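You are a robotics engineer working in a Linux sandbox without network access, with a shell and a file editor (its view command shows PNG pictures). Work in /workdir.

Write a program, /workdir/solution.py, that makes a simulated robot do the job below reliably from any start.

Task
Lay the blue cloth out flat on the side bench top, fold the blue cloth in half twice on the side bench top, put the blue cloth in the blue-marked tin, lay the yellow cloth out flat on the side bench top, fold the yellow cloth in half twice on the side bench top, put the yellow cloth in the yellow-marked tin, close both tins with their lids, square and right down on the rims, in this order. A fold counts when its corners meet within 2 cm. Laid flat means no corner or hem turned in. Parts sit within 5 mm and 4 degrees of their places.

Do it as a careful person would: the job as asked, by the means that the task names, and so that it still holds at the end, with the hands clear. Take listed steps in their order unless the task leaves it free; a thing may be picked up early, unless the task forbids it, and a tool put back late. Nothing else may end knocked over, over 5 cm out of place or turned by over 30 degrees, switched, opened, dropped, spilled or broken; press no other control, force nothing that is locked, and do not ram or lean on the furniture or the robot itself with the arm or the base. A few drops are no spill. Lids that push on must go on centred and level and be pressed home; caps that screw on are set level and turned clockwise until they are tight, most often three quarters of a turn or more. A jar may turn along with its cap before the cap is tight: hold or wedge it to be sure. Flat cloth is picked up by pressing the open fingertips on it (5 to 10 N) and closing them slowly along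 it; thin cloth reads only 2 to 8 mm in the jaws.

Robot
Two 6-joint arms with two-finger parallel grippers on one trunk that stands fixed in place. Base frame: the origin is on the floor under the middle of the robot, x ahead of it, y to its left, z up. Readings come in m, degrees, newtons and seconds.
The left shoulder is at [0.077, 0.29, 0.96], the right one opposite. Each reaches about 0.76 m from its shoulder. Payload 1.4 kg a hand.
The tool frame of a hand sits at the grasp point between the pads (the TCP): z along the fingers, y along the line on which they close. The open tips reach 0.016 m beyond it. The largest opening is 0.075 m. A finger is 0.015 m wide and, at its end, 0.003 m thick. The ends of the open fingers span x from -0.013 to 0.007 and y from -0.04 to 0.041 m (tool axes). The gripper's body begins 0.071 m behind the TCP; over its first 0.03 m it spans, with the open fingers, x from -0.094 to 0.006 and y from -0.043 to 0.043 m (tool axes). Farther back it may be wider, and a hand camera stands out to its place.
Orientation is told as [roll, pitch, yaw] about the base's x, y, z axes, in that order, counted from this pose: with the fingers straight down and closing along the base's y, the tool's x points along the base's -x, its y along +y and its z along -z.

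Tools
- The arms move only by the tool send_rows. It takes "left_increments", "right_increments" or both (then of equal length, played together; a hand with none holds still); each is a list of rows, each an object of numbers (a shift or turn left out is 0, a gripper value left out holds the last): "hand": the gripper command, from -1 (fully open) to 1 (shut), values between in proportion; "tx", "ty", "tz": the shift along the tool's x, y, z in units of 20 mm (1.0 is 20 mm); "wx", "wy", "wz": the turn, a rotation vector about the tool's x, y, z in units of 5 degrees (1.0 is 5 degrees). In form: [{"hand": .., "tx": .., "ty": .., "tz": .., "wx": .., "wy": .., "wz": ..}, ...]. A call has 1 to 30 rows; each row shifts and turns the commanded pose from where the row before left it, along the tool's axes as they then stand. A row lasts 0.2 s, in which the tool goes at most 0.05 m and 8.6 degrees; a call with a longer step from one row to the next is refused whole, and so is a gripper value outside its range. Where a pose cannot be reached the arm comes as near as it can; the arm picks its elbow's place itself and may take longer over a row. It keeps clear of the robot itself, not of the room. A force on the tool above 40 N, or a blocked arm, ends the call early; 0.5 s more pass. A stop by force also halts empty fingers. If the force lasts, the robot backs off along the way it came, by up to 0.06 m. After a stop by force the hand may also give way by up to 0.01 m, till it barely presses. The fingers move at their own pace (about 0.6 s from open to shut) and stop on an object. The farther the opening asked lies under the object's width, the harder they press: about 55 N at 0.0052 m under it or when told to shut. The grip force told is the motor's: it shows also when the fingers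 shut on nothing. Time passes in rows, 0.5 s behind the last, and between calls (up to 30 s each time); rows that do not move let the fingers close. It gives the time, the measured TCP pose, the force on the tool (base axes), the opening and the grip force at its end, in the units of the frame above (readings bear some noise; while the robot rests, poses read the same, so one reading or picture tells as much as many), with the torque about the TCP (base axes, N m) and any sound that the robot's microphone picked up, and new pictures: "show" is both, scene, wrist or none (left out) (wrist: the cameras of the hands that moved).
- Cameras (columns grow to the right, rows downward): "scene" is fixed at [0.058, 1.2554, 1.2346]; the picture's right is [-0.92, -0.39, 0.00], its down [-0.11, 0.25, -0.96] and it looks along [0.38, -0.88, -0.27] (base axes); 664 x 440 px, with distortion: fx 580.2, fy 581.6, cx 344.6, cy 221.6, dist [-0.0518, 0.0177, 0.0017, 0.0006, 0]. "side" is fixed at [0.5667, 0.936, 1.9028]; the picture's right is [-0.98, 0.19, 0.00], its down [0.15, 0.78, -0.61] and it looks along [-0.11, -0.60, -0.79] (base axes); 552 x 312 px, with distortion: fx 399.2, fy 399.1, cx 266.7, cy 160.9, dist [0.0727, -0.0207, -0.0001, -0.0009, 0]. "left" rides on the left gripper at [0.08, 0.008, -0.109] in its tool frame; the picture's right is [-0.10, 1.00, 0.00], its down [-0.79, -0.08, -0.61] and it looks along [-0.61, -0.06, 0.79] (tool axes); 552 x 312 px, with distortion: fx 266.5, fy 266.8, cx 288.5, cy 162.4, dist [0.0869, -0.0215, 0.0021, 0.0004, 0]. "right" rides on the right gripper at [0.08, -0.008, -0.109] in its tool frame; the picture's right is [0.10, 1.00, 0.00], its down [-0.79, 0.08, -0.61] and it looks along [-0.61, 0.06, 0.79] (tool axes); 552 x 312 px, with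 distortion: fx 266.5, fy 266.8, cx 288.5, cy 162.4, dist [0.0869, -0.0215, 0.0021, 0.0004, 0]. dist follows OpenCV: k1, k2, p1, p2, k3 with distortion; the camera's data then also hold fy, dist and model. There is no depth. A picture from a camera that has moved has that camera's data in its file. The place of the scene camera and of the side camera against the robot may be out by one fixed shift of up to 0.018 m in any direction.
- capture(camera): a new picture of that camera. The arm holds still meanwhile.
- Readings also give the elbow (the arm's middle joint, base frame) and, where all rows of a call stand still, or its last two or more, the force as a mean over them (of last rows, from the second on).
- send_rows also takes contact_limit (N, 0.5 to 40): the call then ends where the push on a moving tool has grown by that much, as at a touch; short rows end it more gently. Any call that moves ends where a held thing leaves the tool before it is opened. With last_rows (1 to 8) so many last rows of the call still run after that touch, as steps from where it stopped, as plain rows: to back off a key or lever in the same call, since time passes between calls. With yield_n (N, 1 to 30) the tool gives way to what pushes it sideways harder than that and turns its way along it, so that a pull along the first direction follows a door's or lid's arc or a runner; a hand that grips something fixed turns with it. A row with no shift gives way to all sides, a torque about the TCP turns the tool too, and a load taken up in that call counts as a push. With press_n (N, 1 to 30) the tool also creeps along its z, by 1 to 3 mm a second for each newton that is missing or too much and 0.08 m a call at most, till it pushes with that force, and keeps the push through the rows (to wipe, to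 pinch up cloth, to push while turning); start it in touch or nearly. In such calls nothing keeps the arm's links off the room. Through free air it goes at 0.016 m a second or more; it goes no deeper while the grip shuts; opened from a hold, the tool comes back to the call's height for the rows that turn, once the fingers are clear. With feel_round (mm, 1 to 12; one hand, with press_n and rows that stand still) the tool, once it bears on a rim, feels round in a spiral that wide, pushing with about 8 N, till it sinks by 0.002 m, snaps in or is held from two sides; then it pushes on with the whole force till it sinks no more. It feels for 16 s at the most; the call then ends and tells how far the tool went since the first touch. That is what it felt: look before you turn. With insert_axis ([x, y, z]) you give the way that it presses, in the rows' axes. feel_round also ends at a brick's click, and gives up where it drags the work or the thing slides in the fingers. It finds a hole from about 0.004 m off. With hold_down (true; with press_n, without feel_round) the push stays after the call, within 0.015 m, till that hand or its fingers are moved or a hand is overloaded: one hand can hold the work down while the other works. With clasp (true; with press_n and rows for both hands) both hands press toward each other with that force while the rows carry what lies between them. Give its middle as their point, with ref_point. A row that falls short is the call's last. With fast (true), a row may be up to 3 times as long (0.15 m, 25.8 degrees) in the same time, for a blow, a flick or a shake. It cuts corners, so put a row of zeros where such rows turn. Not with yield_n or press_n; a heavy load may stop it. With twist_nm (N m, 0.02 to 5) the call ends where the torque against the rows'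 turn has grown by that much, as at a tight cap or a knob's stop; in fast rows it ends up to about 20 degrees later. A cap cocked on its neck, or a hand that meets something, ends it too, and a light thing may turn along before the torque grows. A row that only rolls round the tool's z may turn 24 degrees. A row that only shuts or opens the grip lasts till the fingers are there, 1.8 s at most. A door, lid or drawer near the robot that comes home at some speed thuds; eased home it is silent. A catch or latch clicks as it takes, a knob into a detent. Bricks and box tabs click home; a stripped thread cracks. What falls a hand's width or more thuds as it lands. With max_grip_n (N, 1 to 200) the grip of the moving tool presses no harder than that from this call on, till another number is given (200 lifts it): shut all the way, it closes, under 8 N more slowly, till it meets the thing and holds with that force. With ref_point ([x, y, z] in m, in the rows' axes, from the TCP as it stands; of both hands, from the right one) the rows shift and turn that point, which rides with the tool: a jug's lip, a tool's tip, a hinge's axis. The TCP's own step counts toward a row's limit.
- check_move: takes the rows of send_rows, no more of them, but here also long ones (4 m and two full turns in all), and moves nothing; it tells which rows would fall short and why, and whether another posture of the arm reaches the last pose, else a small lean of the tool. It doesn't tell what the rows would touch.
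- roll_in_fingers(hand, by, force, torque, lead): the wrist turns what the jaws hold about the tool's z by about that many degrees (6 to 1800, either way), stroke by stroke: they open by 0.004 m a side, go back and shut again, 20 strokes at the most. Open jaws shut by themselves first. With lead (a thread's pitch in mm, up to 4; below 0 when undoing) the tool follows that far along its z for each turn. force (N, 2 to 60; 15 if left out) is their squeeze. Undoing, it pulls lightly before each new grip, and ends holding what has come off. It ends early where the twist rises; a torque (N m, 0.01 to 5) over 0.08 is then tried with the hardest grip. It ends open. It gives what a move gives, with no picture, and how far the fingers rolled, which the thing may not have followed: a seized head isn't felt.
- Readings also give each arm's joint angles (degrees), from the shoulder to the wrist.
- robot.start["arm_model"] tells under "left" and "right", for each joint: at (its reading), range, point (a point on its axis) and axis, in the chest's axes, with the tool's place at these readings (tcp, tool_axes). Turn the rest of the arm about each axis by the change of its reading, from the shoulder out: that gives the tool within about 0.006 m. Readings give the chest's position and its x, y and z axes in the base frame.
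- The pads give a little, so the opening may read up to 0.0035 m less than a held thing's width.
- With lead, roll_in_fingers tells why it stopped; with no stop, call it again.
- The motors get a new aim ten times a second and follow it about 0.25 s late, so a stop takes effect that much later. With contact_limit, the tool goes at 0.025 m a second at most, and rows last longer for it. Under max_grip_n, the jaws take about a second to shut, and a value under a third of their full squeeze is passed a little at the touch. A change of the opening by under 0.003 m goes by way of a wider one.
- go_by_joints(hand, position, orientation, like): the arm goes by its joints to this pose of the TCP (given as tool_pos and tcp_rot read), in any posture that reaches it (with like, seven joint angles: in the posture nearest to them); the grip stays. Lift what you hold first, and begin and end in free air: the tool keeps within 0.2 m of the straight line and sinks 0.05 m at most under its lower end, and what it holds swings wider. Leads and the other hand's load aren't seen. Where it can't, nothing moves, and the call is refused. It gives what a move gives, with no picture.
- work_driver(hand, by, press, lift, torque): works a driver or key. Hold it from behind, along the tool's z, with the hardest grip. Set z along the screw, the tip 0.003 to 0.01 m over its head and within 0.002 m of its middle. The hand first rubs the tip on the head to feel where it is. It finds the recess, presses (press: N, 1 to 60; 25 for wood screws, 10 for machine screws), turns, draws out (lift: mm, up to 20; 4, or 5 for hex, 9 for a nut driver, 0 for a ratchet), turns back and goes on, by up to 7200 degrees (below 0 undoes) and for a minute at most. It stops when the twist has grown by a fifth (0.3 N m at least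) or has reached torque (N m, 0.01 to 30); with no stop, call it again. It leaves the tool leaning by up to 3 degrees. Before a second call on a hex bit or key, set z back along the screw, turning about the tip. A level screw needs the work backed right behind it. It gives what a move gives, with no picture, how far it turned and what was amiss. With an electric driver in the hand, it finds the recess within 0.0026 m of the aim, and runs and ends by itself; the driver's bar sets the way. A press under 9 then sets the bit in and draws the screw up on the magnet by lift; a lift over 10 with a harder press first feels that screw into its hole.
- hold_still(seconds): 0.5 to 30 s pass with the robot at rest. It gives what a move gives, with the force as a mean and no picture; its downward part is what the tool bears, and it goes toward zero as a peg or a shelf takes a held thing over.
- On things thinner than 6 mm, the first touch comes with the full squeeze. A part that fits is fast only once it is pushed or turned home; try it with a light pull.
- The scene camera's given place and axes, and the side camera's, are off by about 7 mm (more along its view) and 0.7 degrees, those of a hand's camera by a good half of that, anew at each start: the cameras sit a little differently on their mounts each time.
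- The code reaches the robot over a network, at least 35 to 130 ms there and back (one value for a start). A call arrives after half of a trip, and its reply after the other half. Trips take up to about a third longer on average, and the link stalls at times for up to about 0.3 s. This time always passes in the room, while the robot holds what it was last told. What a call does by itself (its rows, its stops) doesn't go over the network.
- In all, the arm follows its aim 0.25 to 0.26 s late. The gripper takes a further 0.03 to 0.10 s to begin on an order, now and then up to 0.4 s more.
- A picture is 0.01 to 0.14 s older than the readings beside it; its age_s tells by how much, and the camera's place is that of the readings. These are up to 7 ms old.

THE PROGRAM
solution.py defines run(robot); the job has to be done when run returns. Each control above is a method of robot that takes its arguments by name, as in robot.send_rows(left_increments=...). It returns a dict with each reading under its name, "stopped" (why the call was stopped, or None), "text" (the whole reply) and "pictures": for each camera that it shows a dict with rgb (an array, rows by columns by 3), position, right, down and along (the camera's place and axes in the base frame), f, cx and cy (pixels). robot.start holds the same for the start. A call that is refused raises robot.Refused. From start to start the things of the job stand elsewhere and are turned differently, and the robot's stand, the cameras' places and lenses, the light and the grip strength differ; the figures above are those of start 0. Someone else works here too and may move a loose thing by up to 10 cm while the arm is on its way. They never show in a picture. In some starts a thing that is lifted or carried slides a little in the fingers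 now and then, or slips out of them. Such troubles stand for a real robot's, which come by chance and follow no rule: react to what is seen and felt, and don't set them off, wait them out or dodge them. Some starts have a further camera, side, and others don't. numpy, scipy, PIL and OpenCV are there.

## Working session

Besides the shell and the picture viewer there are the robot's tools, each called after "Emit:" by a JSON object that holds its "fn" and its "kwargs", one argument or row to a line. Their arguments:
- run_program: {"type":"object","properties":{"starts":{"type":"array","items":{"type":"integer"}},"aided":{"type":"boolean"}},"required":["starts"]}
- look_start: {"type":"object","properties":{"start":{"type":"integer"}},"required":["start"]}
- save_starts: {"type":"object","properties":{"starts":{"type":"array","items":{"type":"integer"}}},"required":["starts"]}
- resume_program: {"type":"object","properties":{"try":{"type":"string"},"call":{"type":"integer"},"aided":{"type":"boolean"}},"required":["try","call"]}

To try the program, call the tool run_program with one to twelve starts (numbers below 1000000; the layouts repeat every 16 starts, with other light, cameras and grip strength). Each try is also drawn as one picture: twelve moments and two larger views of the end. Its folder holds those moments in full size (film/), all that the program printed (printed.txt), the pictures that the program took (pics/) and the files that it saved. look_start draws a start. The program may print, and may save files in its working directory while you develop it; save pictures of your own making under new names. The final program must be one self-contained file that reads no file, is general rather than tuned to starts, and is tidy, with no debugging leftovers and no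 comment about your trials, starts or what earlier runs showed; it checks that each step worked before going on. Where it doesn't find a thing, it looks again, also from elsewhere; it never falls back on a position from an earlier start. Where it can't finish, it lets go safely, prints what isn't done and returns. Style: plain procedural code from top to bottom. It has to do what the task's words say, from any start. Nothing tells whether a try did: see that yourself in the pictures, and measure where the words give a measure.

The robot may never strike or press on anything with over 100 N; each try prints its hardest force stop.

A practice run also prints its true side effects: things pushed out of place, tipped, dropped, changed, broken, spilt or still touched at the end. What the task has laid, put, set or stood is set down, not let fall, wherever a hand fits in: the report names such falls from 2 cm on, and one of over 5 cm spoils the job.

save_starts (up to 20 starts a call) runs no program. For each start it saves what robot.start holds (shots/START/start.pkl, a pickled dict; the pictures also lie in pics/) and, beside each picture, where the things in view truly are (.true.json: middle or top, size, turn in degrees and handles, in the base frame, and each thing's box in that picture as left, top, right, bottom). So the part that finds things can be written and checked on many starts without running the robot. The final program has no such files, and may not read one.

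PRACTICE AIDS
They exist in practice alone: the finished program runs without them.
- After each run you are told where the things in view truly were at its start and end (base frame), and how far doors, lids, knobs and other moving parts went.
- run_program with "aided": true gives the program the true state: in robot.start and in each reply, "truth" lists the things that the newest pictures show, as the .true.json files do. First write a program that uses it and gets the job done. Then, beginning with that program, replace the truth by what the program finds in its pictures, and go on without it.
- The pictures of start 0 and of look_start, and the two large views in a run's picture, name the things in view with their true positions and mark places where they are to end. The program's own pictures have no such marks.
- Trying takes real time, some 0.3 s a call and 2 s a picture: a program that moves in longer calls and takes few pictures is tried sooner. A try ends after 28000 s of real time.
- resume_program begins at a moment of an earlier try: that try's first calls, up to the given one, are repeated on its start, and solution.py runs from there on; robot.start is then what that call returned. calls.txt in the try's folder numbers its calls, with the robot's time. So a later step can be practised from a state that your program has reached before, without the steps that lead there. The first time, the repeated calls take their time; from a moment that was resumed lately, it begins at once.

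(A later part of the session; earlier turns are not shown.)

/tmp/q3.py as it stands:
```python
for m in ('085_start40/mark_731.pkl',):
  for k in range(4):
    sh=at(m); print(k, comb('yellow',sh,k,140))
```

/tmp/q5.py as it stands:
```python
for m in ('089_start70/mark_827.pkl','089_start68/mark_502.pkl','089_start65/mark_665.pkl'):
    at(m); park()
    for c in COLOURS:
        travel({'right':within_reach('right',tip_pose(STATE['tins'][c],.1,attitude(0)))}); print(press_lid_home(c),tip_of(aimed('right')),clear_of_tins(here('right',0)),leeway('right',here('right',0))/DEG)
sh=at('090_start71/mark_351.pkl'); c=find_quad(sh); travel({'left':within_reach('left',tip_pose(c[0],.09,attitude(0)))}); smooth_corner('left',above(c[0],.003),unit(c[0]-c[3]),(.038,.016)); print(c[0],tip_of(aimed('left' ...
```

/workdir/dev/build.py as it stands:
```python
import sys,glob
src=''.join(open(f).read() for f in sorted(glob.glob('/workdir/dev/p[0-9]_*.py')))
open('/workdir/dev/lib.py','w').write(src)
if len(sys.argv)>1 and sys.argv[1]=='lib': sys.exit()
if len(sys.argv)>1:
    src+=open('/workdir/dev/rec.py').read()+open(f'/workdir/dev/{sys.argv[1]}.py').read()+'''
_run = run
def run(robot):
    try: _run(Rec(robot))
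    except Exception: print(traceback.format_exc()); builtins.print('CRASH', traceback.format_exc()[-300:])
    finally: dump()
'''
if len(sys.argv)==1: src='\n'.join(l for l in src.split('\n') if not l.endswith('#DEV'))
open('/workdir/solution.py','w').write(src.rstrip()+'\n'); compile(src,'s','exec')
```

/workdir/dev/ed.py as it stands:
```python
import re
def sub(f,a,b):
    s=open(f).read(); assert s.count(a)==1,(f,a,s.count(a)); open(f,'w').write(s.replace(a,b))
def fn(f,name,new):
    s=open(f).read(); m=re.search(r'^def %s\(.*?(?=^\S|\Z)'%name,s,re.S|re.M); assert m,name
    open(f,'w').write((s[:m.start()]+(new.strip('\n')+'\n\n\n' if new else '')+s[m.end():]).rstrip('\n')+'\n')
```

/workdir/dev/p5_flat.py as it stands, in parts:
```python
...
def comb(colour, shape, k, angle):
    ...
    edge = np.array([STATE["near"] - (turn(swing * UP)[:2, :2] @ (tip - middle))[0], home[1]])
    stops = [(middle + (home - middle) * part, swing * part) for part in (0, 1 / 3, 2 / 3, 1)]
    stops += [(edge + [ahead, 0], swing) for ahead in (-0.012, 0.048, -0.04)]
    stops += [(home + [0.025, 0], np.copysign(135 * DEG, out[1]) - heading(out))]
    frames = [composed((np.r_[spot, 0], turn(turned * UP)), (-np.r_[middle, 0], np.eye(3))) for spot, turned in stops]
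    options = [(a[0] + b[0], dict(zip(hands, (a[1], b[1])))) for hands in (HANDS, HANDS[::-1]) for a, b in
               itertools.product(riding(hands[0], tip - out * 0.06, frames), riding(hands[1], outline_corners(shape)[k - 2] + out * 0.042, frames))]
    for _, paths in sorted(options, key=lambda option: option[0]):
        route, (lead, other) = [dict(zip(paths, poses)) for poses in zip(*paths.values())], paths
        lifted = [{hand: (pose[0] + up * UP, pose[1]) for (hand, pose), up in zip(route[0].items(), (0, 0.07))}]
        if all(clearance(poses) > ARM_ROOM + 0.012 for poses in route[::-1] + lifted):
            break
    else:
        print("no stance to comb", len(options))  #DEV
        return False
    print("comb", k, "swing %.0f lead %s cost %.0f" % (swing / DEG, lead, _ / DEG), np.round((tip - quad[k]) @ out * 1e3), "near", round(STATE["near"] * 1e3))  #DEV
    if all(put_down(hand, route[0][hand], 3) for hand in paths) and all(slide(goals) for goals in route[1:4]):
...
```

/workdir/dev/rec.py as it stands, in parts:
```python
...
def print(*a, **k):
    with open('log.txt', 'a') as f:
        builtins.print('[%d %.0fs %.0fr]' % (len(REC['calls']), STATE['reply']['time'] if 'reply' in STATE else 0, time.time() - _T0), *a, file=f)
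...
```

```bash
cd /workdir/dev; python3 - <<'E'
from ed import *
sub('p5_flat.py','''route, (lead, other) = [dict(zip(paths, poses)) for poses in zip(*paths.values())], paths''','''route, lead = [dict(zip(paths, poses)) for poses in zip(*paths.values())], next(iter(paths))''')
E
python3 build.py x_all; sed -i "s/at(m); park()/at(m); STATE['began']=time.time(); [ARMS[h].update(adrift=False) for h in HANDS]; park()/; s/; c=find_quad(sh);/; STATE['began']=time.time(); [ARMS[h].update(adrift=False) for h in HANDS]; c=find_quad(sh);/" /tmp/q5.py; python3 mock.py < /tmp/q5.py; python3 mock.py < /tmp/q3.py | grep -c True; python3 build.py; sed -n '/^def calibrate/,/^def /p' ../solution.py | head -50;  sed -n '/^def survey_cloth/,/^def /p;/^def search_bench/,/^def /p' ../solution.py | head -60
```

```text
[0 1582s 0r] 1582 s: the blue-marked tin's lid feels -0.2 mm high and 1.7 mm off level
[0 1582s 0r] True [ 0.414 -0.167  0.749] True 7.529386879700136
[0 1613s 0r] 1613 s: the yellow-marked tin's lid feels -0.1 mm high and 2.5 mm off level
[0 1613s 0r] True [ 0.596 -0.166  0.749] True 6.459019995607698
[0 966s 0r] 966 s: the blue-marked tin's lid feels -1.0 mm high and 1.6 mm off level
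[0 966s 0r] True [ 0.293 -0.019  0.754] True 3.9073365274146727
[0 997s 0r] 997 s: the yellow-marked tin's lid feels -1.0 mm high and 2.5 mm off level
[0 997s 0r] True [ 0.476 -0.016  0.754] True 8.488989272205263
[0 1232s 0r] 1232 s: the blue-marked tin's lid feels -1.0 mm high and 2.1 mm off level
[0 1232s 0r] True [ 0.393 -0.022  0.753] True 7.529409219011014
[0 1263s 0r] 1263 s: the yellow-marked tin's lid feels -1.0 mm high and 2.9 mm off level
[0 1263s 0r] True [ 0.577 -0.024  0.753] True 6.441344094798582
[0 702s 1r] smooth gap 70.0 tilt 0.8 outer 0,2.0 inner 70,3.0 F -2,1 T -0.01
[0 704s 1r] smoothed no truth
[0 710s 1r] smooth gap 70.0 tilt 0.8 outer 0,2.0 inner 70,3.0 F -2,1 T -0.01
[0 712s 1r] smoothed no truth
[0 712s 1r] [ 0.333 -0.055] [ 0.349 -0.013  0.787] 10999.912905931473

4
def calibrate():
    """Look at the bench from many postures and work out the errors of joints and cameras."""
    rng = np.random.default_rng(0)
    views = []
    for yaw, out, lean in ((0, 0.24, -9), (-35, 0.24, 0), (-15, 0.32, 0), (0, 0.24, -18), (-55, 0.3, 0), (30, 0.26, 0), (0, 0.3, 15)):
        travel({hand: within_reach(hand, (ARMS[hand]["base"] + np.r_[toward(SIDE[hand] * yaw * DEG / 2) * out, 0.02],
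                                          attitude(SIDE[hand] * yaw * DEG, lean * DEG))) for hand in HANDS}, rest=2)
        views += [look(hand) for hand in HANDS]
        note_labels(views[-2:])
        if len(STATE["tins"]) == 2 and len(views) >= 4:
            break
    if len(STATE["tins"]) < 2:
        return False
    for _ in range(3):
        tins = np.mean(list(STATE["tins"].values()), axis=0)
        for hand in HANDS:
            park([OTHER[hand]])
            targets = tins + ([[0, 0.06], [-0.03, 0.2], [0, 0.32]] if hand == "left" else [[0, 0], [0.05, 0.05], [-0.03, 0.2]])
            for pose in calibration_poses(hand, targets, 13, rng):
                travel({hand: pose}, rest=3)
                views.append(look(hand))
        tips = {hand: find_fingertips(hand, [view for view in views if view["hand"] == hand]) for hand in HANDS}
        if fit_views(views, tips):
            STATE["survey"] = views
            return True
        views = []
    return False


def fit_views(views, tips):
def survey_cloth(colour, height=0.001):
    """Look at the cloth until all of its outline has been seen from close by."""
    targets, views, shape = STATE["cloths"][colour], [], None
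    for count in (2, 3, 2, 2):
        views += views_of("left", targets, count, shape is not None)
        middle, rough = (targets.mean(0), True) if shape is None else (shape["middle"], False)
        shape = cloth_shape(views, colour, middle, height=height) if views else None
        if shape is None:
            search_bench()
            targets = STATE["cloths"][colour]
            continue
        read_hems(shape, views, colour)
        STATE["cloths"][colour] = targets = shape["outline"][::20]
        if not rough:
            targets = shape["outline"][shape["shown"] < 0.05][::8]
            if len(targets) < 8:
                break
    return shape


def find_cloths(views):
def search_bench():
    """Sweep the left hand's camera along the bench for the cloths."""
    x = (STATE["near"] + STATE["far"]) / 2
    y = max(tin[1] for tin in STATE["tins"].values())
    find_cloths([view for spot in ([x - 0.1, y + 0.3], [x - 0.1, y + 0.52], [x + 0.08, y + 0.5])
                 for view in views_of("left", around(np.array(spot), 0.15), 1)])


# ---------------------------------------------------------------- pinching cloth

STACK = {0: 0, 2: 0.0012, 4: 0.002}  # the height of so many layers under a fingertip
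PINCH_GAP = 0.042
WEDGED = 0.005  # cloth that lies flat between the fingertips keeps them this far apart
PLAIN_PINCH = dict(gap=PINCH_GAP, layers=0, tilt=0, rock=False, centred=False, margin=0.012, hover=0.018, push=8.0)


def clear_of_tins(pose):
```

```bash
cd /workdir/dev; python3 build.py; cp ../solution.py ../old/final_091.py; python3 -c "import sys; sys.path.insert(0,'/workdir'); import solution; print(solution.PATIENCE)"; tail -25 ../solution.py
```

```text
11000

# ---------------------------------------------------------------- the job

def do_job():
    """Do the steps in their order; return what is left undone."""
    if not calibrate():
        return ["anything: the tins and the bench top weren't recognised"]
    find_bench(STATE["survey"])
    park(["right"])
    for colour in COLOURS:
        for _ in range(3):
            if colour not in STATE["cloths"]:
                search_bench()
        if not (colour in STATE["cloths"] and put_away(colour)):
            return [f"folding and putting away the {each} cloth" for each in COLOURS[COLOURS.index(colour):]] + ["closing the tins"]
    park(["left"])
    return [f"closing the {colour}-marked tin" for colour in COLOURS[::-1] if not close_tin(colour)]


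def run(robot):
    set_up(robot)
    undone = do_job()
    set_down(None)
    park()
    print("not done: " + "; ".join(undone) if undone else "all steps done")
```

Emit:
{"fn": "run_program", "kwargs": {
  "starts": [100,101,102,103,104,105,106,107,108,109,110,111]
}}

```text
start 100: the program ran to its end; ended at 1928 s after 986 calls; force stops 0; side effects: none; picture: runs/091_start100/film.png
truly, at the start (base frame, m): blue cloth middle [0.264, 0.274, 0.744], its own corners [[0.217, 0.357, 0.731], [0.272, 0.301, 0.731], [0.297, 0.221, 0.746], [0.225, 0.326, 0.731]], 30% lying open; side bench top top [0.434, 0.01, 0.73], turned -90.0 degrees; blue-marked tin top [0.304, -0.17, 0.733], turned -90.0 degrees; yellow cloth middle [0.51, 0.283, 0.744], its own corners [[0.408, 0.342, 0.732], [0.432, 0.307, 0.731], [0.611, 0.282, 0.731], [0.588, 0.325, 0.732]], 27% lying open; yellow-marked tin top [0.486, -0.17, 0.733], turned -90.0 degrees; square tin lid middle [0.279, -0.377, 0.747], turned -93.0 degrees; square tin lid middle [0.581, -0.374, 0.747], turned -97.0 degrees; strapped tin pair middle [0.395, -0.17, 0.75], turned -90.0 degrees
truly, at the end (base frame, m): blue cloth middle [0.292, -0.18, 0.738], its own corners [[0.243, -0.123, 0.737], [0.239, -0.125, 0.746], [0.261, -0.115, 0.735], [0.238, -0.123, 0.738]], 26% lying open; side bench top top [0.434, 0.01, 0.73], turned -90.0 degrees; yellow cloth middle [0.475, -0.178, 0.738], its own corners [[0.421, -0.118, 0.735], [0.421, -0.121, 0.737], [0.418, -0.125, 0.743], [0.43, -0.118, 0.735]], 26% lying open; yellow-marked tin top [0.486, -0.17, 0.733], turned -90.0 degrees; square tin lid middle [0.305, -0.169, 0.78], turned -89.0 degrees; square tin lid middle [0.487, -0.172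, 0.78], turned -90.0 degrees; strapped tin pair middle [0.395, -0.17, 0.75], turned -90.0 degrees
862 s: the blue cloth lies flat
943 s: the blue cloth is folded once
1026 s: the blue cloth is folded twice, with its top corner about 10 mm off
1112 s: the blue cloth lies in its tin
1512 s: the yellow cloth lies flat
1591 s: the yellow cloth is folded once
1668 s: the yellow cloth is folded twice, with its top corner about 9 mm off
1759 s: the yellow cloth lies in its tin
1837 s: the yellow-marked tin's lid feels -0.5 mm high and 0.6 mm off level
1924 s: the blue-marked tin's lid feels -0.6 mm high and 1.0 mm off level
all steps done

start 101: the program ran to its end; ended at 8406 s after 4297 calls; force stops 0; side effects: none; picture: runs/091_start101/film.png
truly, at the start (base frame, m): blue cloth middle [0.34, 0.295, 0.741], its own corners [[0.304, 0.392, 0.736], [0.334, 0.327, 0.731], [0.371, 0.203, 0.74], [0.282, 0.344, 0.731]], 32% lying open; side bench top top [0.434, -0.04, 0.73], turned -90.0 degrees; blue-marked tin top [0.304, -0.22, 0.733], turned -90.0 degrees; yellow cloth middle [0.548, 0.312, 0.747], its own corners [[0.43, 0.311, 0.735], [0.488, 0.284, 0.73], [0.657, 0.321, 0.731], [0.598, 0.381, 0.731]], 30% lying open; yellow-marked tin top [0.486, -0.22, 0.733], turned -90.0 degrees; square tin lid middle [0.286, -0.438, 0.747], turned -85.0 degrees; square tin lid middle [0.564, -0.436, 0.747], turned -92.0 degrees; strapped tin pair middle [0.395, -0.22, 0.75], turned -90.0 degrees
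truly, at the end (base frame, m): blue cloth middle [0.301, -0.231, 0.738], its own corners [[0.246, -0.189, 0.736], [0.249, -0.188, 0.735], [0.245, -0.166, 0.743], [0.245, -0.156, 0.735]], 29% lying open; side bench top top [0.434, -0.04, 0.73], turned -90.0 degrees; blue-marked tin top [0.304, -0.22, 0.733], turned -90.0 degrees; yellow cloth middle [0.483, -0.231, 0.738], its own corners [[0.421, -0.186, 0.745], [0.427, -0.178, 0.739], [0.421, -0.173, 0.735], [0.425, -0.174, 0.735]], 26% lying open; yellow-marked tin top [0.486, -0.22, 0.733], turned -90.0 degrees; square tin lid middle [0.305, -0.221, 0.78], turned -89.0 degrees; square tin lid middle [0.486, -0.22, 0.78], turned -89.0 degrees; strapped tin pair middle [0.395, -0.22, 0.75], turned -90.0 degrees
816 s: the blue cloth lies flat
899 s: the blue cloth is folded once
1789 s: the blue cloth lies flat
1868 s: the blue cloth is folded once
5993 s: the blue cloth lies flat
6069 s: the blue cloth is folded once
6151 s: the blue cloth is folded twice, with its top corner about 9 mm off
6242 s: the blue cloth is folded twice, with its top corner about 8 mm off
6338 s: the blue cloth is folded twice, with its top corner about 8 mm off
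6426 s: the blue cloth lies in its tin, but time ran short and its folds may be off
6959 s: the yellow cloth lies flat
7160 s: the yellow cloth lies flat
7232 s: the yellow cloth is folded once
7942 s: the yellow cloth lies flat
8024 s: the yellow cloth is folded once
8106 s: the yellow cloth is folded twice, with its top corner about 10 mm off
8194 s: the yellow cloth lies in its tin, but time ran short and its folds may be off
8277 s: the yellow-marked tin's lid feels -0.4 mm high and 0.5 mm off level
8402 s: the blue-marked tin's lid feels -1.1 mm high and 0.8 mm off level
all steps done

start 102: the program ran to its end; ended at 2253 s after 1110 calls; force stops 0; side effects: none; picture: runs/091_start102/film.png
truly, at the start (base frame, m): blue cloth middle [0.386, 0.224, 0.745], its own corners [[0.341, 0.307, 0.731], [0.382, 0.243, 0.731], [0.387, 0.202, 0.757], [0.324, 0.278, 0.731]], 31% lying open; side bench top top [0.534, -0.14, 0.73], turned -90.0 degrees; blue-marked tin top [0.404, -0.32, 0.733], turned -90.0 degrees; yellow cloth middle [0.571, 0.174, 0.748], its own corners [[0.51, 0.262, 0.731], [0.531, 0.204, 0.731], [0.648, 0.132, 0.733], [0.535, 0.2, 0.758]], 21% lying open; yellow-marked tin top [0.586, -0.32, 0.733], turned -90.0 degrees; square tin lid middle [0.398, -0.525, 0.747], turned -80.0 degrees; square tin lid middle [0.645, -0.525, 0.747], turned -100.0 degrees; strapped tin pair middle [0.495, -0.32, 0.75], turned -90.0 degrees
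truly, at the end (base frame, m): blue cloth middle [0.41, -0.329, 0.737], its own corners [[0.36, -0.27, 0.745], [0.358, -0.272, 0.735], [0.356, -0.275, 0.747], [0.36, -0.273, 0.747]], 26% lying open; side bench top top [0.534, -0.14, 0.73], turned -90.0 degrees; blue-marked tin top [0.403, -0.315, 0.733], turned -91.0 degrees; yellow cloth middle [0.586, -0.324, 0.737], its own corners [[0.522, -0.276, 0.743], [0.523, -0.275, 0.742], [0.524, -0.277, 0.735], [0.521, -0.279, 0.743]], 26% lying open; yellow-marked tin top [0.585, -0.318, 0.733], turned -91.0 degrees; square tin lid middle [0.404, -0.315, 0.78], turned -90.0 degrees; square tin lid middle [0.588, -0.321, 0.78], turned -91.0 degrees; strapped tin pair middle [0.494, -0.317, 0.75], turned -91.0 degrees
394 s: the blue cloth lies flat
479 s: the blue cloth is folded once
566 s: the blue cloth is folded twice, with its top corner about 11 mm off
1044 s: the blue cloth lies flat
1120 s: the blue cloth is folded once
1202 s: the blue cloth is folded twice, with its top corner about 9 mm off
1291 s: the blue cloth lies in its tin
1783 s: the yellow cloth lies flat
1863 s: the yellow cloth is folded once
1946 s: the yellow cloth is folded twice, with its top corner about 9 mm off
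2039 s: the yellow cloth lies in its tin
2122 s: the yellow-marked tin's lid feels 0.5 mm high and 1.3 mm off level
2249 s: the blue-marked tin's lid feels 0.8 mm high and 1.5 mm off level
all steps done

start 103: the program ran to its end; ended at 9108 s after 4554 calls; force stops 0; side effects: none; picture: runs/091_start103/film.png
truly, at the start (base frame, m): blue cloth middle [0.321, 0.336, 0.748], its own corners [[0.307, 0.439, 0.731], [0.319, 0.364, 0.731], [0.355, 0.255, 0.731], [0.27, 0.391, 0.731]], 30% lying open; side bench top top [0.484, -0.04, 0.73], turned -90.0 degrees; blue-marked tin top [0.354, -0.22, 0.733], turned -90.0 degrees; yellow cloth middle [0.598, 0.325, 0.744], its own corners [[0.49, 0.326, 0.735], [0.536, 0.302, 0.731], [0.724, 0.27, 0.731], [0.629, 0.424, 0.731]], 37% lying open; yellow-marked tin top [0.536, -0.22, 0.733], turned -90.0 degrees; square tin lid middle [0.344, -0.415, 0.747], turned -94.0 degrees; square tin lid middle [0.62, -0.419, 0.747], turned -96.0 degrees; strapped tin pair middle [0.445, -0.22, 0.75], turned -90.0 degrees
truly, at the end (base frame, m): blue cloth middle [0.346, -0.225, 0.737], its own corners [[0.293, -0.168, 0.744], [0.295, -0.167, 0.744], [0.294, -0.166, 0.735], [0.291, -0.167, 0.735]], 26% lying open; side bench top top [0.484, -0.04, 0.73], turned -90.0 degrees; blue-marked tin top [0.353, -0.218, 0.733], turned -90.0 degrees; yellow cloth middle [0.524, -0.213, 0.739], its own corners [[0.47, -0.167, 0.739], [0.476, -0.185, 0.735], [0.485, -0.142, 0.737], [0.469, -0.152, 0.735]], 27% lying open; yellow-marked tin top [0.535, -0.219, 0.733], turned -90.0 degrees; square tin lid middle [0.353, -0.217, 0.78], turned -90.0 degrees; square tin lid middle [0.537, -0.217, 0.78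], turned -90.0 degrees; strapped tin pair middle [0.444, -0.218, 0.75], turned -90.0 degrees
562 s: the blue cloth lies flat
644 s: the blue cloth is folded once
727 s: the blue cloth is folded twice, with its top corner about 6 mm off
816 s: the blue cloth lies in its tin
1335 s: the yellow cloth lies flat
1416 s: the yellow cloth is folded once
2602 s: the yellow cloth lies flat
2683 s: the yellow cloth is folded once
8479 s: the yellow cloth lies flat
8562 s: the yellow cloth is folded once
8642 s: the yellow cloth is folded twice, with its top corner about 24 mm off
8732 s: the yellow cloth is folded twice, with its top corner about 17 mm off
8819 s: the yellow cloth lies in its tin, but time ran short and its folds may be off
8901 s: the yellow-marked tin's lid feels -0.8 mm high and 1.9 mm off level
9104 s: the blue-marked tin's lid feels -0.7 mm high and 2.1 mm off level
all steps done

start 104: the program ran to its end; ended at 7892 s after 3899 calls; force stops 1, the hardest at 40 N; side effects: none; picture: runs/091_start104/film.png
truly, at the start (base frame, m): blue cloth middle [0.331, 0.227, 0.746], its own corners [[0.285, 0.315, 0.731], [0.335, 0.258, 0.731], [0.353, 0.159, 0.772], [0.294, 0.245, 0.731]], 30% lying open; side bench top top [0.434, -0.04, 0.73], turned -90.0 degrees; blue-marked tin top [0.304, -0.22, 0.733], turned -90.0 degrees; yellow cloth middle [0.513, 0.245, 0.747], its own corners [[0.403, 0.266, 0.736], [0.459, 0.249, 0.731], [0.623, 0.255, 0.731], [0.504, 0.289, 0.742]], 26% lying open; yellow-marked tin top [0.486, -0.22, 0.733], turned -90.0 degrees; square tin lid middle [0.299, -0.44, 0.747], turned -90.0 degrees; square tin lid middle [0.565, -0.427, 0.747], turned -99.0 degrees; strapped tin pair middle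 [0.395, -0.22, 0.75], turned -90.0 degrees
truly, at the end (base frame, m): blue cloth middle [0.31, -0.24, 0.738], its own corners [[0.252, -0.197, 0.756], [0.249, -0.189, 0.75], [0.249, -0.191, 0.744], [0.254, -0.188, 0.734]], 24% lying open; side bench top top [0.434, -0.04, 0.73], turned -90.0 degrees; yellow cloth middle [0.478, -0.221, 0.738], its own corners [[0.438, -0.157, 0.735], [0.439, -0.168, 0.752], [0.438, -0.152, 0.744], [0.439, -0.155, 0.741]], 26% lying open; yellow-marked tin top [0.483, -0.221, 0.733], turned -89.0 degrees; square tin lid middle [0.304, -0.225, 0.78], turned -89.0 degrees; square tin lid middle [0.485, -0.219, 0.78], turned -89.0 degrees; strapped tin pair middle [0.392, -0.222, 0.75], turned -89.0 degrees
440 s: the blue cloth lies flat
527 s: the blue cloth is folded once
660 s: the blue cloth is folded twice, with its top corner about 11 mm off
1249 s: the blue cloth lies flat
1329 s: the blue cloth is folded once
1453 s: the blue cloth is folded twice, with its top corner about 10 mm off
1538 s: the blue cloth lies in its tin
2143 s: the yellow cloth lies flat
3431 s: the yellow cloth lies flat
3520 s: the yellow cloth is folded once
3928 s: the yellow cloth lies flat
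6392 s: the yellow cloth lies flat
6480 s: the yellow cloth is folded once
7364 s: the yellow cloth lies flat
7441 s: the yellow cloth is folded once
7563 s: the yellow cloth is folded twice, with its top corner about 13 mm off
7625 s: the yellow cloth is folded twice, with its top corner about 11 mm off
7717 s: the yellow cloth lies in its tin, but time ran short and its folds may be off
7800 s: the yellow-marked tin's lid feels -0.5 mm high and 0.7 mm off level
7888 s: the blue-marked tin's lid feels -0.6 mm high and 0.9 mm off level
all steps done

start 105: the program ran to its end; ended at 6560 s after 3375 calls; force stops 0; side effects: none; picture: runs/091_start105/film.png
truly, at the start (base frame, m): blue cloth middle [0.427, 0.18, 0.746], its own corners [[0.399, 0.284, 0.731], [0.412, 0.207, 0.731], [0.438, 0.054, 0.78], [0.374, 0.233, 0.731]], 33% lying open; side bench top top [0.534, -0.09, 0.73], turned -90.0 degrees; blue-marked tin top [0.404, -0.27, 0.733], turned -90.0 degrees; yellow cloth middle [0.669, 0.225, 0.744], its own corners [[0.571, 0.286, 0.734], [0.595, 0.222, 0.731], [0.757, 0.194, 0.731], [0.76, 0.288, 0.732]], 38% lying open; yellow-marked tin top [0.586, -0.27, 0.733], turned -90.0 degrees; square tin lid middle [0.384, -0.486, 0.747], turned -95.0 degrees; square tin lid middle [0.652, -0.471, 0.747], turned -98.0 degrees; strapped tin pair middle [0.495, -0.27, 0.75], turned -90.0 degrees
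truly, at the end (base frame, m): blue cloth middle [0.404, -0.271, 0.74], its own corners [[0.346, -0.221, 0.735], [0.368, -0.238, 0.735], [0.349, -0.215, 0.739], [0.347, -0.217, 0.735]], 24% lying open; side bench top top [0.534, -0.09, 0.73], turned -90.0 degrees; blue-marked tin top [0.403, -0.269, 0.733], turned -90.0 degrees; yellow cloth middle [0.58, -0.275, 0.737], its own corners [[0.529, -0.211, 0.742], [0.533, -0.214, 0.741], [0.531, -0.218, 0.744], [0.525, -0.216, 0.735]], 27% lying open; yellow-marked tin top [0.585, -0.269, 0.733], turned -90.0 degrees; square tin lid middle [0.405, -0.271, 0.78], turned -89.0 degrees; square tin lid middle [0.587, -0.269, 0.78], turned -89.0 degrees; strapped tin pair middle [0.494, -0.269, 0.75], turned -90.0 degrees
527 s: the blue cloth lies flat
747 s: the blue cloth lies flat
1070 s: the blue cloth lies flat
1337 s: the blue cloth lies flat
1586 s: the blue cloth lies flat
3873 s: the blue cloth lies flat
3951 s: the blue cloth is folded once
4783 s: the blue cloth lies flat
4860 s: the blue cloth is folded once
5403 s: the blue cloth lies flat
5478 s: the blue cloth is folded once
5565 s: the blue cloth is folded twice, with its top corner about 10 mm off
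5662 s: the blue cloth lies in its tin, but time ran short and its folds may be off
6100 s: the yellow cloth lies flat
6185 s: the yellow cloth is folded once
6308 s: the yellow cloth is folded twice, with its top corner about 12 mm off
6397 s: the yellow cloth lies in its tin
6476 s: the yellow-marked tin's lid feels -0.3 mm high and 0.5 mm off level
6557 s: the blue-marked tin's lid feels -0.6 mm high and 0.5 mm off level
all steps done

start 106: the program ran to its end; ended at 5071 s after 2580 calls; force stops 0; side effects: none; picture: runs/091_start106/film.png
truly, at the start (base frame, m): blue cloth middle [0.312, 0.219, 0.747], its own corners [[0.277, 0.302, 0.731], [0.298, 0.254, 0.733], [0.345, 0.179, 0.75], [0.261, 0.262, 0.731]], 28% lying open; side bench top top [0.484, -0.04, 0.73], turned -90.0 degrees; blue-marked tin top [0.354, -0.22, 0.733], turned -90.0 degrees; yellow cloth middle [0.494, 0.258, 0.747], its own corners [[0.381, 0.281, 0.736], [0.438, 0.251, 0.731], [0.593, 0.273, 0.731], [0.544, 0.329, 0.742]], 26% lying open; yellow-marked tin top [0.536, -0.22, 0.733], turned -90.0 degrees; square tin lid middle [0.327, -0.416, 0.747], turned -88.0 degrees; square tin lid middle [0.583, -0.432, 0.747], turned -85.0 degrees; strapped tin pair middle [0.445, -0.22, 0.75], turned -90.0 degrees
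truly, at the end (base frame, m): blue cloth middle [0.349, -0.233, 0.737], its own corners [[0.292, -0.178, 0.74], [0.294, -0.175, 0.739], [0.298, -0.173, 0.74], [0.292, -0.18, 0.735]], 27% lying open; side bench top top [0.484, -0.04, 0.73], turned -90.0 degrees; blue-marked tin top [0.353, -0.226, 0.733], turned -89.0 degrees; yellow cloth middle [0.533, -0.226, 0.738], its own corners [[0.478, -0.168, 0.743], [0.476, -0.18, 0.75], [0.478, -0.166, 0.736], [0.479, -0.167, 0.742]], 27% lying open; yellow-marked tin top [0.535, -0.222, 0.733], turned -89.0 degrees; square tin lid middle [0.355, -0.228, 0.78], turned -89.0 degrees; square tin lid middle [0.537, -0.221, 0.78], turned -89.0 degrees; strapped tin pair middle [0.444, -0.224, 0.75], turned -89.0 degrees
650 s: the blue cloth lies flat
978 s: the blue cloth lies flat
1380 s: the blue cloth lies flat
2090 s: the blue cloth lies flat
2168 s: the blue cloth is folded once
2247 s: the blue cloth is folded twice, with its top corner about 8 mm off
2332 s: the blue cloth lies in its tin
3169 s: the yellow cloth lies flat
4658 s: the yellow cloth lies flat
4739 s: the yellow cloth is folded once
4817 s: the yellow cloth is folded twice, with its top corner about 10 mm off
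4907 s: the yellow cloth lies in its tin
4990 s: the yellow-marked tin's lid feels -0.6 mm high and 1.0 mm off level
5068 s: the blue-marked tin's lid feels -0.6 mm high and 0.4 mm off level
all steps done

start 107: the program ran to its end; ended at 1697 s after 859 calls; force stops 0; side effects: none; picture: runs/091_start107/film.png
truly, at the start (base frame, m): blue cloth middle [0.427, 0.161, 0.744], its own corners [[0.383, 0.248, 0.731], [0.421, 0.19, 0.731], [0.448, 0.113, 0.756], [0.365, 0.209, 0.731]], 32% lying open; side bench top top [0.534, -0.14, 0.73], turned -90.0 degrees; blue-marked tin top [0.404, -0.32, 0.733], turned -90.0 degrees; yellow cloth middle [0.651, 0.153, 0.748], its own corners [[0.549, 0.203, 0.735], [0.581, 0.143, 0.731], [0.756, 0.15, 0.731], [0.658, 0.163, 0.762]], 27% lying open; yellow-marked tin top [0.586, -0.32, 0.733], turned -90.0 degrees; square tin lid middle [0.401, -0.534, 0.747], turned -86.0 degrees; square tin lid middle [0.65, -0.509, 0.747], turned -90.0 degrees; strapped tin pair middle [0.495, -0.32, 0.75], turned -90.0 degrees
truly, at the end (base frame, m): blue cloth middle [0.404, -0.331, 0.738], its own corners [[0.348, -0.275, 0.736], [0.352, -0.269, 0.735], [0.363, -0.271, 0.735], [0.347, -0.281, 0.737]], 25% lying open; side bench top top [0.534, -0.14, 0.73], turned -90.0 degrees; blue-marked tin top [0.401, -0.317, 0.733], turned -90.0 degrees; yellow cloth middle [0.577, -0.324, 0.738], its own corners [[0.514, -0.271, 0.735], [0.517, -0.273, 0.743], [0.515, -0.28, 0.748], [0.513, -0.279, 0.735]], 27% lying open; yellow-marked tin top [0.583, -0.318, 0.733], turned -90.0 degrees; square tin lid middle [0.404, -0.318, 0.78], turned -90.0 degrees; square tin lid middle [0.586, -0.321,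 0.78], turned -90.0 degrees; strapped tin pair middle [0.492, -0.318, 0.75], turned -90.0 degrees
555 s: the blue cloth lies flat
642 s: the blue cloth is folded once
725 s: the blue cloth is folded twice, with its top corner about 8 mm off
810 s: the blue cloth lies in its tin
1254 s: the yellow cloth lies flat
1347 s: the yellow cloth is folded once
1429 s: the yellow cloth is folded twice, with its top corner about 10 mm off
1521 s: the yellow cloth lies in its tin
1605 s: the yellow-marked tin's lid feels -0.3 mm high and 0.4 mm off level
1694 s: the blue-marked tin's lid feels -0.3 mm high and 0.4 mm off level
all steps done

start 108: the program ran to its end; ended at 3228 s after 1623 calls; force stops 0; side effects: none; picture: runs/091_start108/film.png
truly, at the start (base frame, m): blue cloth middle [0.378, 0.238, 0.743], its own corners [[0.348, 0.342, 0.731], [0.391, 0.269, 0.731], [0.391, 0.083, 0.731], [0.306, 0.282, 0.731]], 44% lying open; side bench top top [0.484, -0.04, 0.73], turned -90.0 degrees; blue-marked tin top [0.354, -0.22, 0.733], turned -90.0 degrees; yellow cloth middle [0.578, 0.267, 0.741], its own corners [[0.479, 0.34, 0.731], [0.528, 0.294, 0.731], [0.649, 0.244, 0.731], [0.651, 0.326, 0.731]], 34% lying open; yellow-marked tin top [0.536, -0.22, 0.733], turned -90.0 degrees; square tin lid middle [0.328, -0.425, 0.747], turned -89.0 degrees; square tin lid middle [0.55, -0.42, 0.747], turned -88.0 degrees; strapped tin pair middle [0.445, -0.22, 0.75], turned -90.0 degrees
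truly, at the end (base frame, m): blue cloth middle [0.351, -0.223, 0.737], its own corners [[0.304, -0.181, 0.736], [0.302, -0.163, 0.747], [0.307, -0.16, 0.74], [0.305, -0.157, 0.736]], 26% lying open; side bench top top [0.484, -0.04, 0.73], turned -90.0 degrees; blue-marked tin top [0.354, -0.216, 0.733], turned -91.0 degrees; yellow cloth middle [0.531, -0.216, 0.737], its own corners [[0.476, -0.16, 0.74], [0.473, -0.164, 0.74], [0.478, -0.164, 0.735], [0.489, -0.162, 0.737]], 26% lying open; yellow-marked tin top [0.536, -0.219, 0.733], turned -91.0 degrees; square tin lid middle [0.357, -0.216, 0.78], turned -90.0 degrees; square tin lid middle [0.535, -0.22, 0.78], turned -91.0 degrees; strapped tin pair middle [0.445, -0.218, 0.75], turned -91.0 degrees
399 s: the blue cloth lies flat
478 s: the blue cloth is folded once
1203 s: the blue cloth lies flat
1548 s: the blue cloth lies flat
1625 s: the blue cloth is folded once
1706 s: the blue cloth is folded twice, with its top corner about 10 mm off
1795 s: the blue cloth lies in its tin
2455 s: the yellow cloth lies flat
2704 s: the yellow cloth lies flat
2787 s: the yellow cloth is folded once
2873 s: the yellow cloth is folded twice, with its top corner about 11 mm off
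2969 s: the yellow cloth is folded twice, with its top corner about 9 mm off
3061 s: the yellow cloth lies in its tin
3145 s: the yellow-marked tin's lid feels -0.5 mm high and 1.0 mm off level
3224 s: the blue-marked tin's lid feels -0.6 mm high and 1.2 mm off level
all steps done

start 109: the program ran to its end; ended at 2798 s after 1403 calls; force stops 0; side effects: none; picture: runs/091_start109/film.png
truly, at the start (base frame, m): blue cloth middle [0.438, 0.181, 0.746], its own corners [[0.403, 0.288, 0.731], [0.45, 0.211, 0.73], [0.48, 0.13, 0.736], [0.364, 0.218, 0.731]], 31% lying open; side bench top top [0.534, -0.14, 0.73], turned -90.0 degrees; blue-marked tin top [0.404, -0.32, 0.733], turned -90.0 degrees; yellow cloth middle [0.658, 0.204, 0.744], its own corners [[0.538, 0.207, 0.735], [0.596, 0.169, 0.731], [0.761, 0.204, 0.731], [0.698, 0.306, 0.732]], 39% lying open; yellow-marked tin top [0.586, -0.32, 0.733], turned -90.0 degrees; square tin lid middle [0.378, -0.539, 0.747], turned -90.0 degrees; square tin lid middle [0.607, -0.54, 0.747], turned -89.0 degrees; strapped tin pair middle [0.495, -0.32, 0.75], turned -90.0 degrees
truly, at the end (base frame, m): blue cloth middle [0.409, -0.317, 0.738], its own corners [[0.353, -0.263, 0.747], [0.349, -0.263, 0.742], [0.354, -0.264, 0.736], [0.36, -0.252, 0.735]], 27% lying open; side bench top top [0.534, -0.14, 0.73], turned -90.0 degrees; blue-marked tin top [0.402, -0.317, 0.733], turned -91.0 degrees; yellow cloth middle [0.579, -0.334, 0.738], its own corners [[0.519, -0.29, 0.746], [0.52, -0.285, 0.735], [0.522, -0.281, 0.735], [0.519, -0.28, 0.742]], 26% lying open; yellow-marked tin top [0.584, -0.318, 0.733], turned -91.0 degrees; square tin lid middle [0.405, -0.318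, 0.78], turned -90.0 degrees; square tin lid middle [0.587, -0.319, 0.78], turned -90.0 degrees; strapped tin pair middle [0.493, -0.318, 0.75], turned -91.0 degrees
464 s: the blue cloth lies flat
542 s: the blue cloth is folded once
630 s: the blue cloth is folded twice, with its top corner about 10 mm off
722 s: the blue cloth lies in its tin
1622 s: the yellow cloth lies flat
1704 s: the yellow cloth is folded once
2296 s: the yellow cloth lies flat
2377 s: the yellow cloth is folded once
2504 s: the yellow cloth is folded twice, with its top corner about 10 mm off
2598 s: the yellow cloth lies in its tin
2713 s: the yellow-marked tin's lid feels -0.2 mm high and 1.2 mm off level
2795 s: the blue-marked tin's lid feels 0.1 mm high and 1.5 mm off level
all steps done

start 110: the program ran to its end; ended at 8408 s after 4197 calls; force stops 0; side effects: none; picture: runs/091_start110/film.png
truly, at the start (base frame, m): blue cloth middle [0.389, 0.355, 0.743], its own corners [[0.381, 0.455, 0.732], [0.392, 0.389, 0.731], [0.393, 0.276, 0.744], [0.354, 0.417, 0.731]], 32% lying open; side bench top top [0.484, 0.01, 0.73], turned -90.0 degrees; blue-marked tin top [0.354, -0.17, 0.733], turned -90.0 degrees; yellow cloth middle [0.603, 0.297, 0.744], its own corners [[0.499, 0.353, 0.731], [0.549, 0.312, 0.731], [0.711, 0.255, 0.731], [0.664, 0.37, 0.732]], 35% lying open; yellow-marked tin top [0.536, -0.17, 0.733], turned -90.0 degrees; square tin lid middle [0.375, -0.387, 0.747], turned -94.0 degrees; square tin lid middle [0.612, -0.377, 0.747], turned 99.0 degrees; strapped tin pair middle [0.445, -0.17, 0.75], turned -90.0 degrees
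truly, at the end (base frame, m): blue cloth middle [0.504, -0.175, 0.737], its own corners [[0.423, -0.162, 0.738], [0.423, -0.165, 0.739], [0.427, -0.173, 0.746], [0.432, -0.158, 0.735]], 27% lying open; side bench top top [0.484, 0.01, 0.73], turned -90.0 degrees; blue-marked tin top [0.488, -0.174, 0.733], turned -53.0 degrees; yellow cloth middle [0.445, 0.117, 0.732], its own corners [[0.55, -0.01, 0.734], [0.331, 0.023, 0.739], [0.342, 0.249, 0.731], [0.578, 0.22, 0.742]], 95% lying open; yellow-marked tin top [0.634, -0.065, 0.733], turned -53.0 degrees; square tin lid middle [0.375, -0.387, 0.747], turned -94.0 degrees; square tin lid middle [0.612, -0.377, 0.747], turned 99.0 degrees; strapped tin pair middle [0.561, -0.12, 0.75], turned -53.0 degrees
564 s: the blue cloth lies flat
644 s: the blue cloth is folded once
1592 s: the blue cloth lies flat
1679 s: the blue cloth is folded once
2111 s: the blue cloth lies flat
2344 s: the blue cloth lies flat
2602 s: the blue cloth lies flat
3134 s: the blue cloth lies flat
3842 s: the blue cloth lies flat
3924 s: the blue cloth is folded once
4004 s: the blue cloth is folded twice, with its top corner about 11 mm off
4098 s: the blue cloth lies in its tin
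not done: folding and putting away the yellow cloth; closing the tins

start 111: the program ran to its end; ended at 1545 s after 788 calls; force stops 0; side effects: none; picture: runs/091_start111/film.png
truly, at the start (base frame, m): blue cloth middle [0.36, 0.285, 0.745], its own corners [[0.453, 0.33, 0.772], [0.318, 0.325, 0.771], [0.284, 0.214, 0.731], [0.431, 0.184, 0.763]], 47% lying open; side bench top top [0.484, -0.04, 0.73], turned -90.0 degrees; blue-marked tin top [0.354, -0.22, 0.733], turned -90.0 degrees; yellow cloth middle [0.518, 0.298, 0.745], its own corners [[0.416, 0.367, 0.731], [0.454, 0.3, 0.73], [0.615, 0.268, 0.731], [0.578, 0.354, 0.731]], 32% lying open; yellow-marked tin top [0.536, -0.22, 0.733], turned -90.0 degrees; square tin lid middle [0.339, -0.428, 0.747], turned -82.0 degrees; square tin lid middle [0.587, -0.415, 0.747], turned -88.0 degrees; strapped tin pair middle [0.445, -0.22, 0.75], turned -90.0 degrees
truly, at the end (base frame, m): blue cloth middle [0.346, -0.226, 0.738], its own corners [[0.303, -0.165, 0.735], [0.306, -0.159, 0.735], [0.304, -0.159, 0.74], [0.298, -0.163, 0.741]], 26% lying open; side bench top top [0.484, -0.04, 0.73], turned -90.0 degrees; blue-marked tin top [0.354, -0.22, 0.733], turned -90.0 degrees; yellow cloth middle [0.528, -0.227, 0.737], its own corners [[0.474, -0.168, 0.738], [0.479, -0.173, 0.747], [0.475, -0.176, 0.749], [0.472, -0.17, 0.735]], 27% lying open; yellow-marked tin top [0.536, -0.22, 0.733], turned -90.0 degrees; square tin lid middle [0.355, -0.219, 0.78], turned -89.0 degrees; square tin lid middle [0.538, -0.222, 0.78], turned -90.0 degrees; strapped tin pair middle [0.445, -0.22, 0.75], turned -90.0 degrees
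469 s: the blue cloth lies flat
550 s: the blue cloth is folded once
679 s: the blue cloth is folded twice, with its top corner about 11 mm off
769 s: the blue cloth lies in its tin
1120 s: the yellow cloth lies flat
1208 s: the yellow cloth is folded once
1289 s: the yellow cloth is folded twice, with its top corner about 11 mm off
1381 s: the yellow cloth lies in its tin
1463 s: the yellow-marked tin's lid feels -0.4 mm high and 0.6 mm off level
1541 s: the blue-marked tin's lid feels -0.5 mm high and 1.3 mm off level
all steps done
```

```bash
cd /workdir; ls; ls runs | tail -15; grep -n "PATIENCE" solution.py; diff solution.py old/final_091.py && echo same; ls runs/091_start110; tail -30 runs/091_start110/printed.txt
```

```text
dev
old
pics
runs
shots
solution.py
start0
view
090_start81
090_start83
090_start89
091_start100
091_start101
091_start102
091_start103
091_start104
091_start105
091_start106
091_start107
091_start108
091_start109
091_start110
091_start111
1618:PATIENCE = 11000  # real seconds after which it gives up on the cloths
1622:    return PATIENCE - (time.time() - STATE["began"])
1847:        shape, spare = survey_cloth(colour), np.interp(time_left() - PATIENCE / 4 * (colour == "blue"), (0, 800, 1800), (0.06, 0.012, 0))
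2104:        lid = time_left() > -0.08 * PATIENCE and locate_tins() and seek_lid(colour)
same
calls.txt
film
film.png
pics
printed.txt
solution.py
564 s: the blue cloth lies flat
644 s: the blue cloth is folded once
1592 s: the blue cloth lies flat
1679 s: the blue cloth is folded once
2111 s: the blue cloth lies flat
2344 s: the blue cloth lies flat
2602 s: the blue cloth lies flat
3134 s: the blue cloth lies flat
3842 s: the blue cloth lies flat
3924 s: the blue cloth is folded once
4004 s: the blue cloth is folded twice, with its top corner about 11 mm off
4098 s: the blue cloth lies in its tin
not done: folding and putting away the yellow cloth; closing the tins
```

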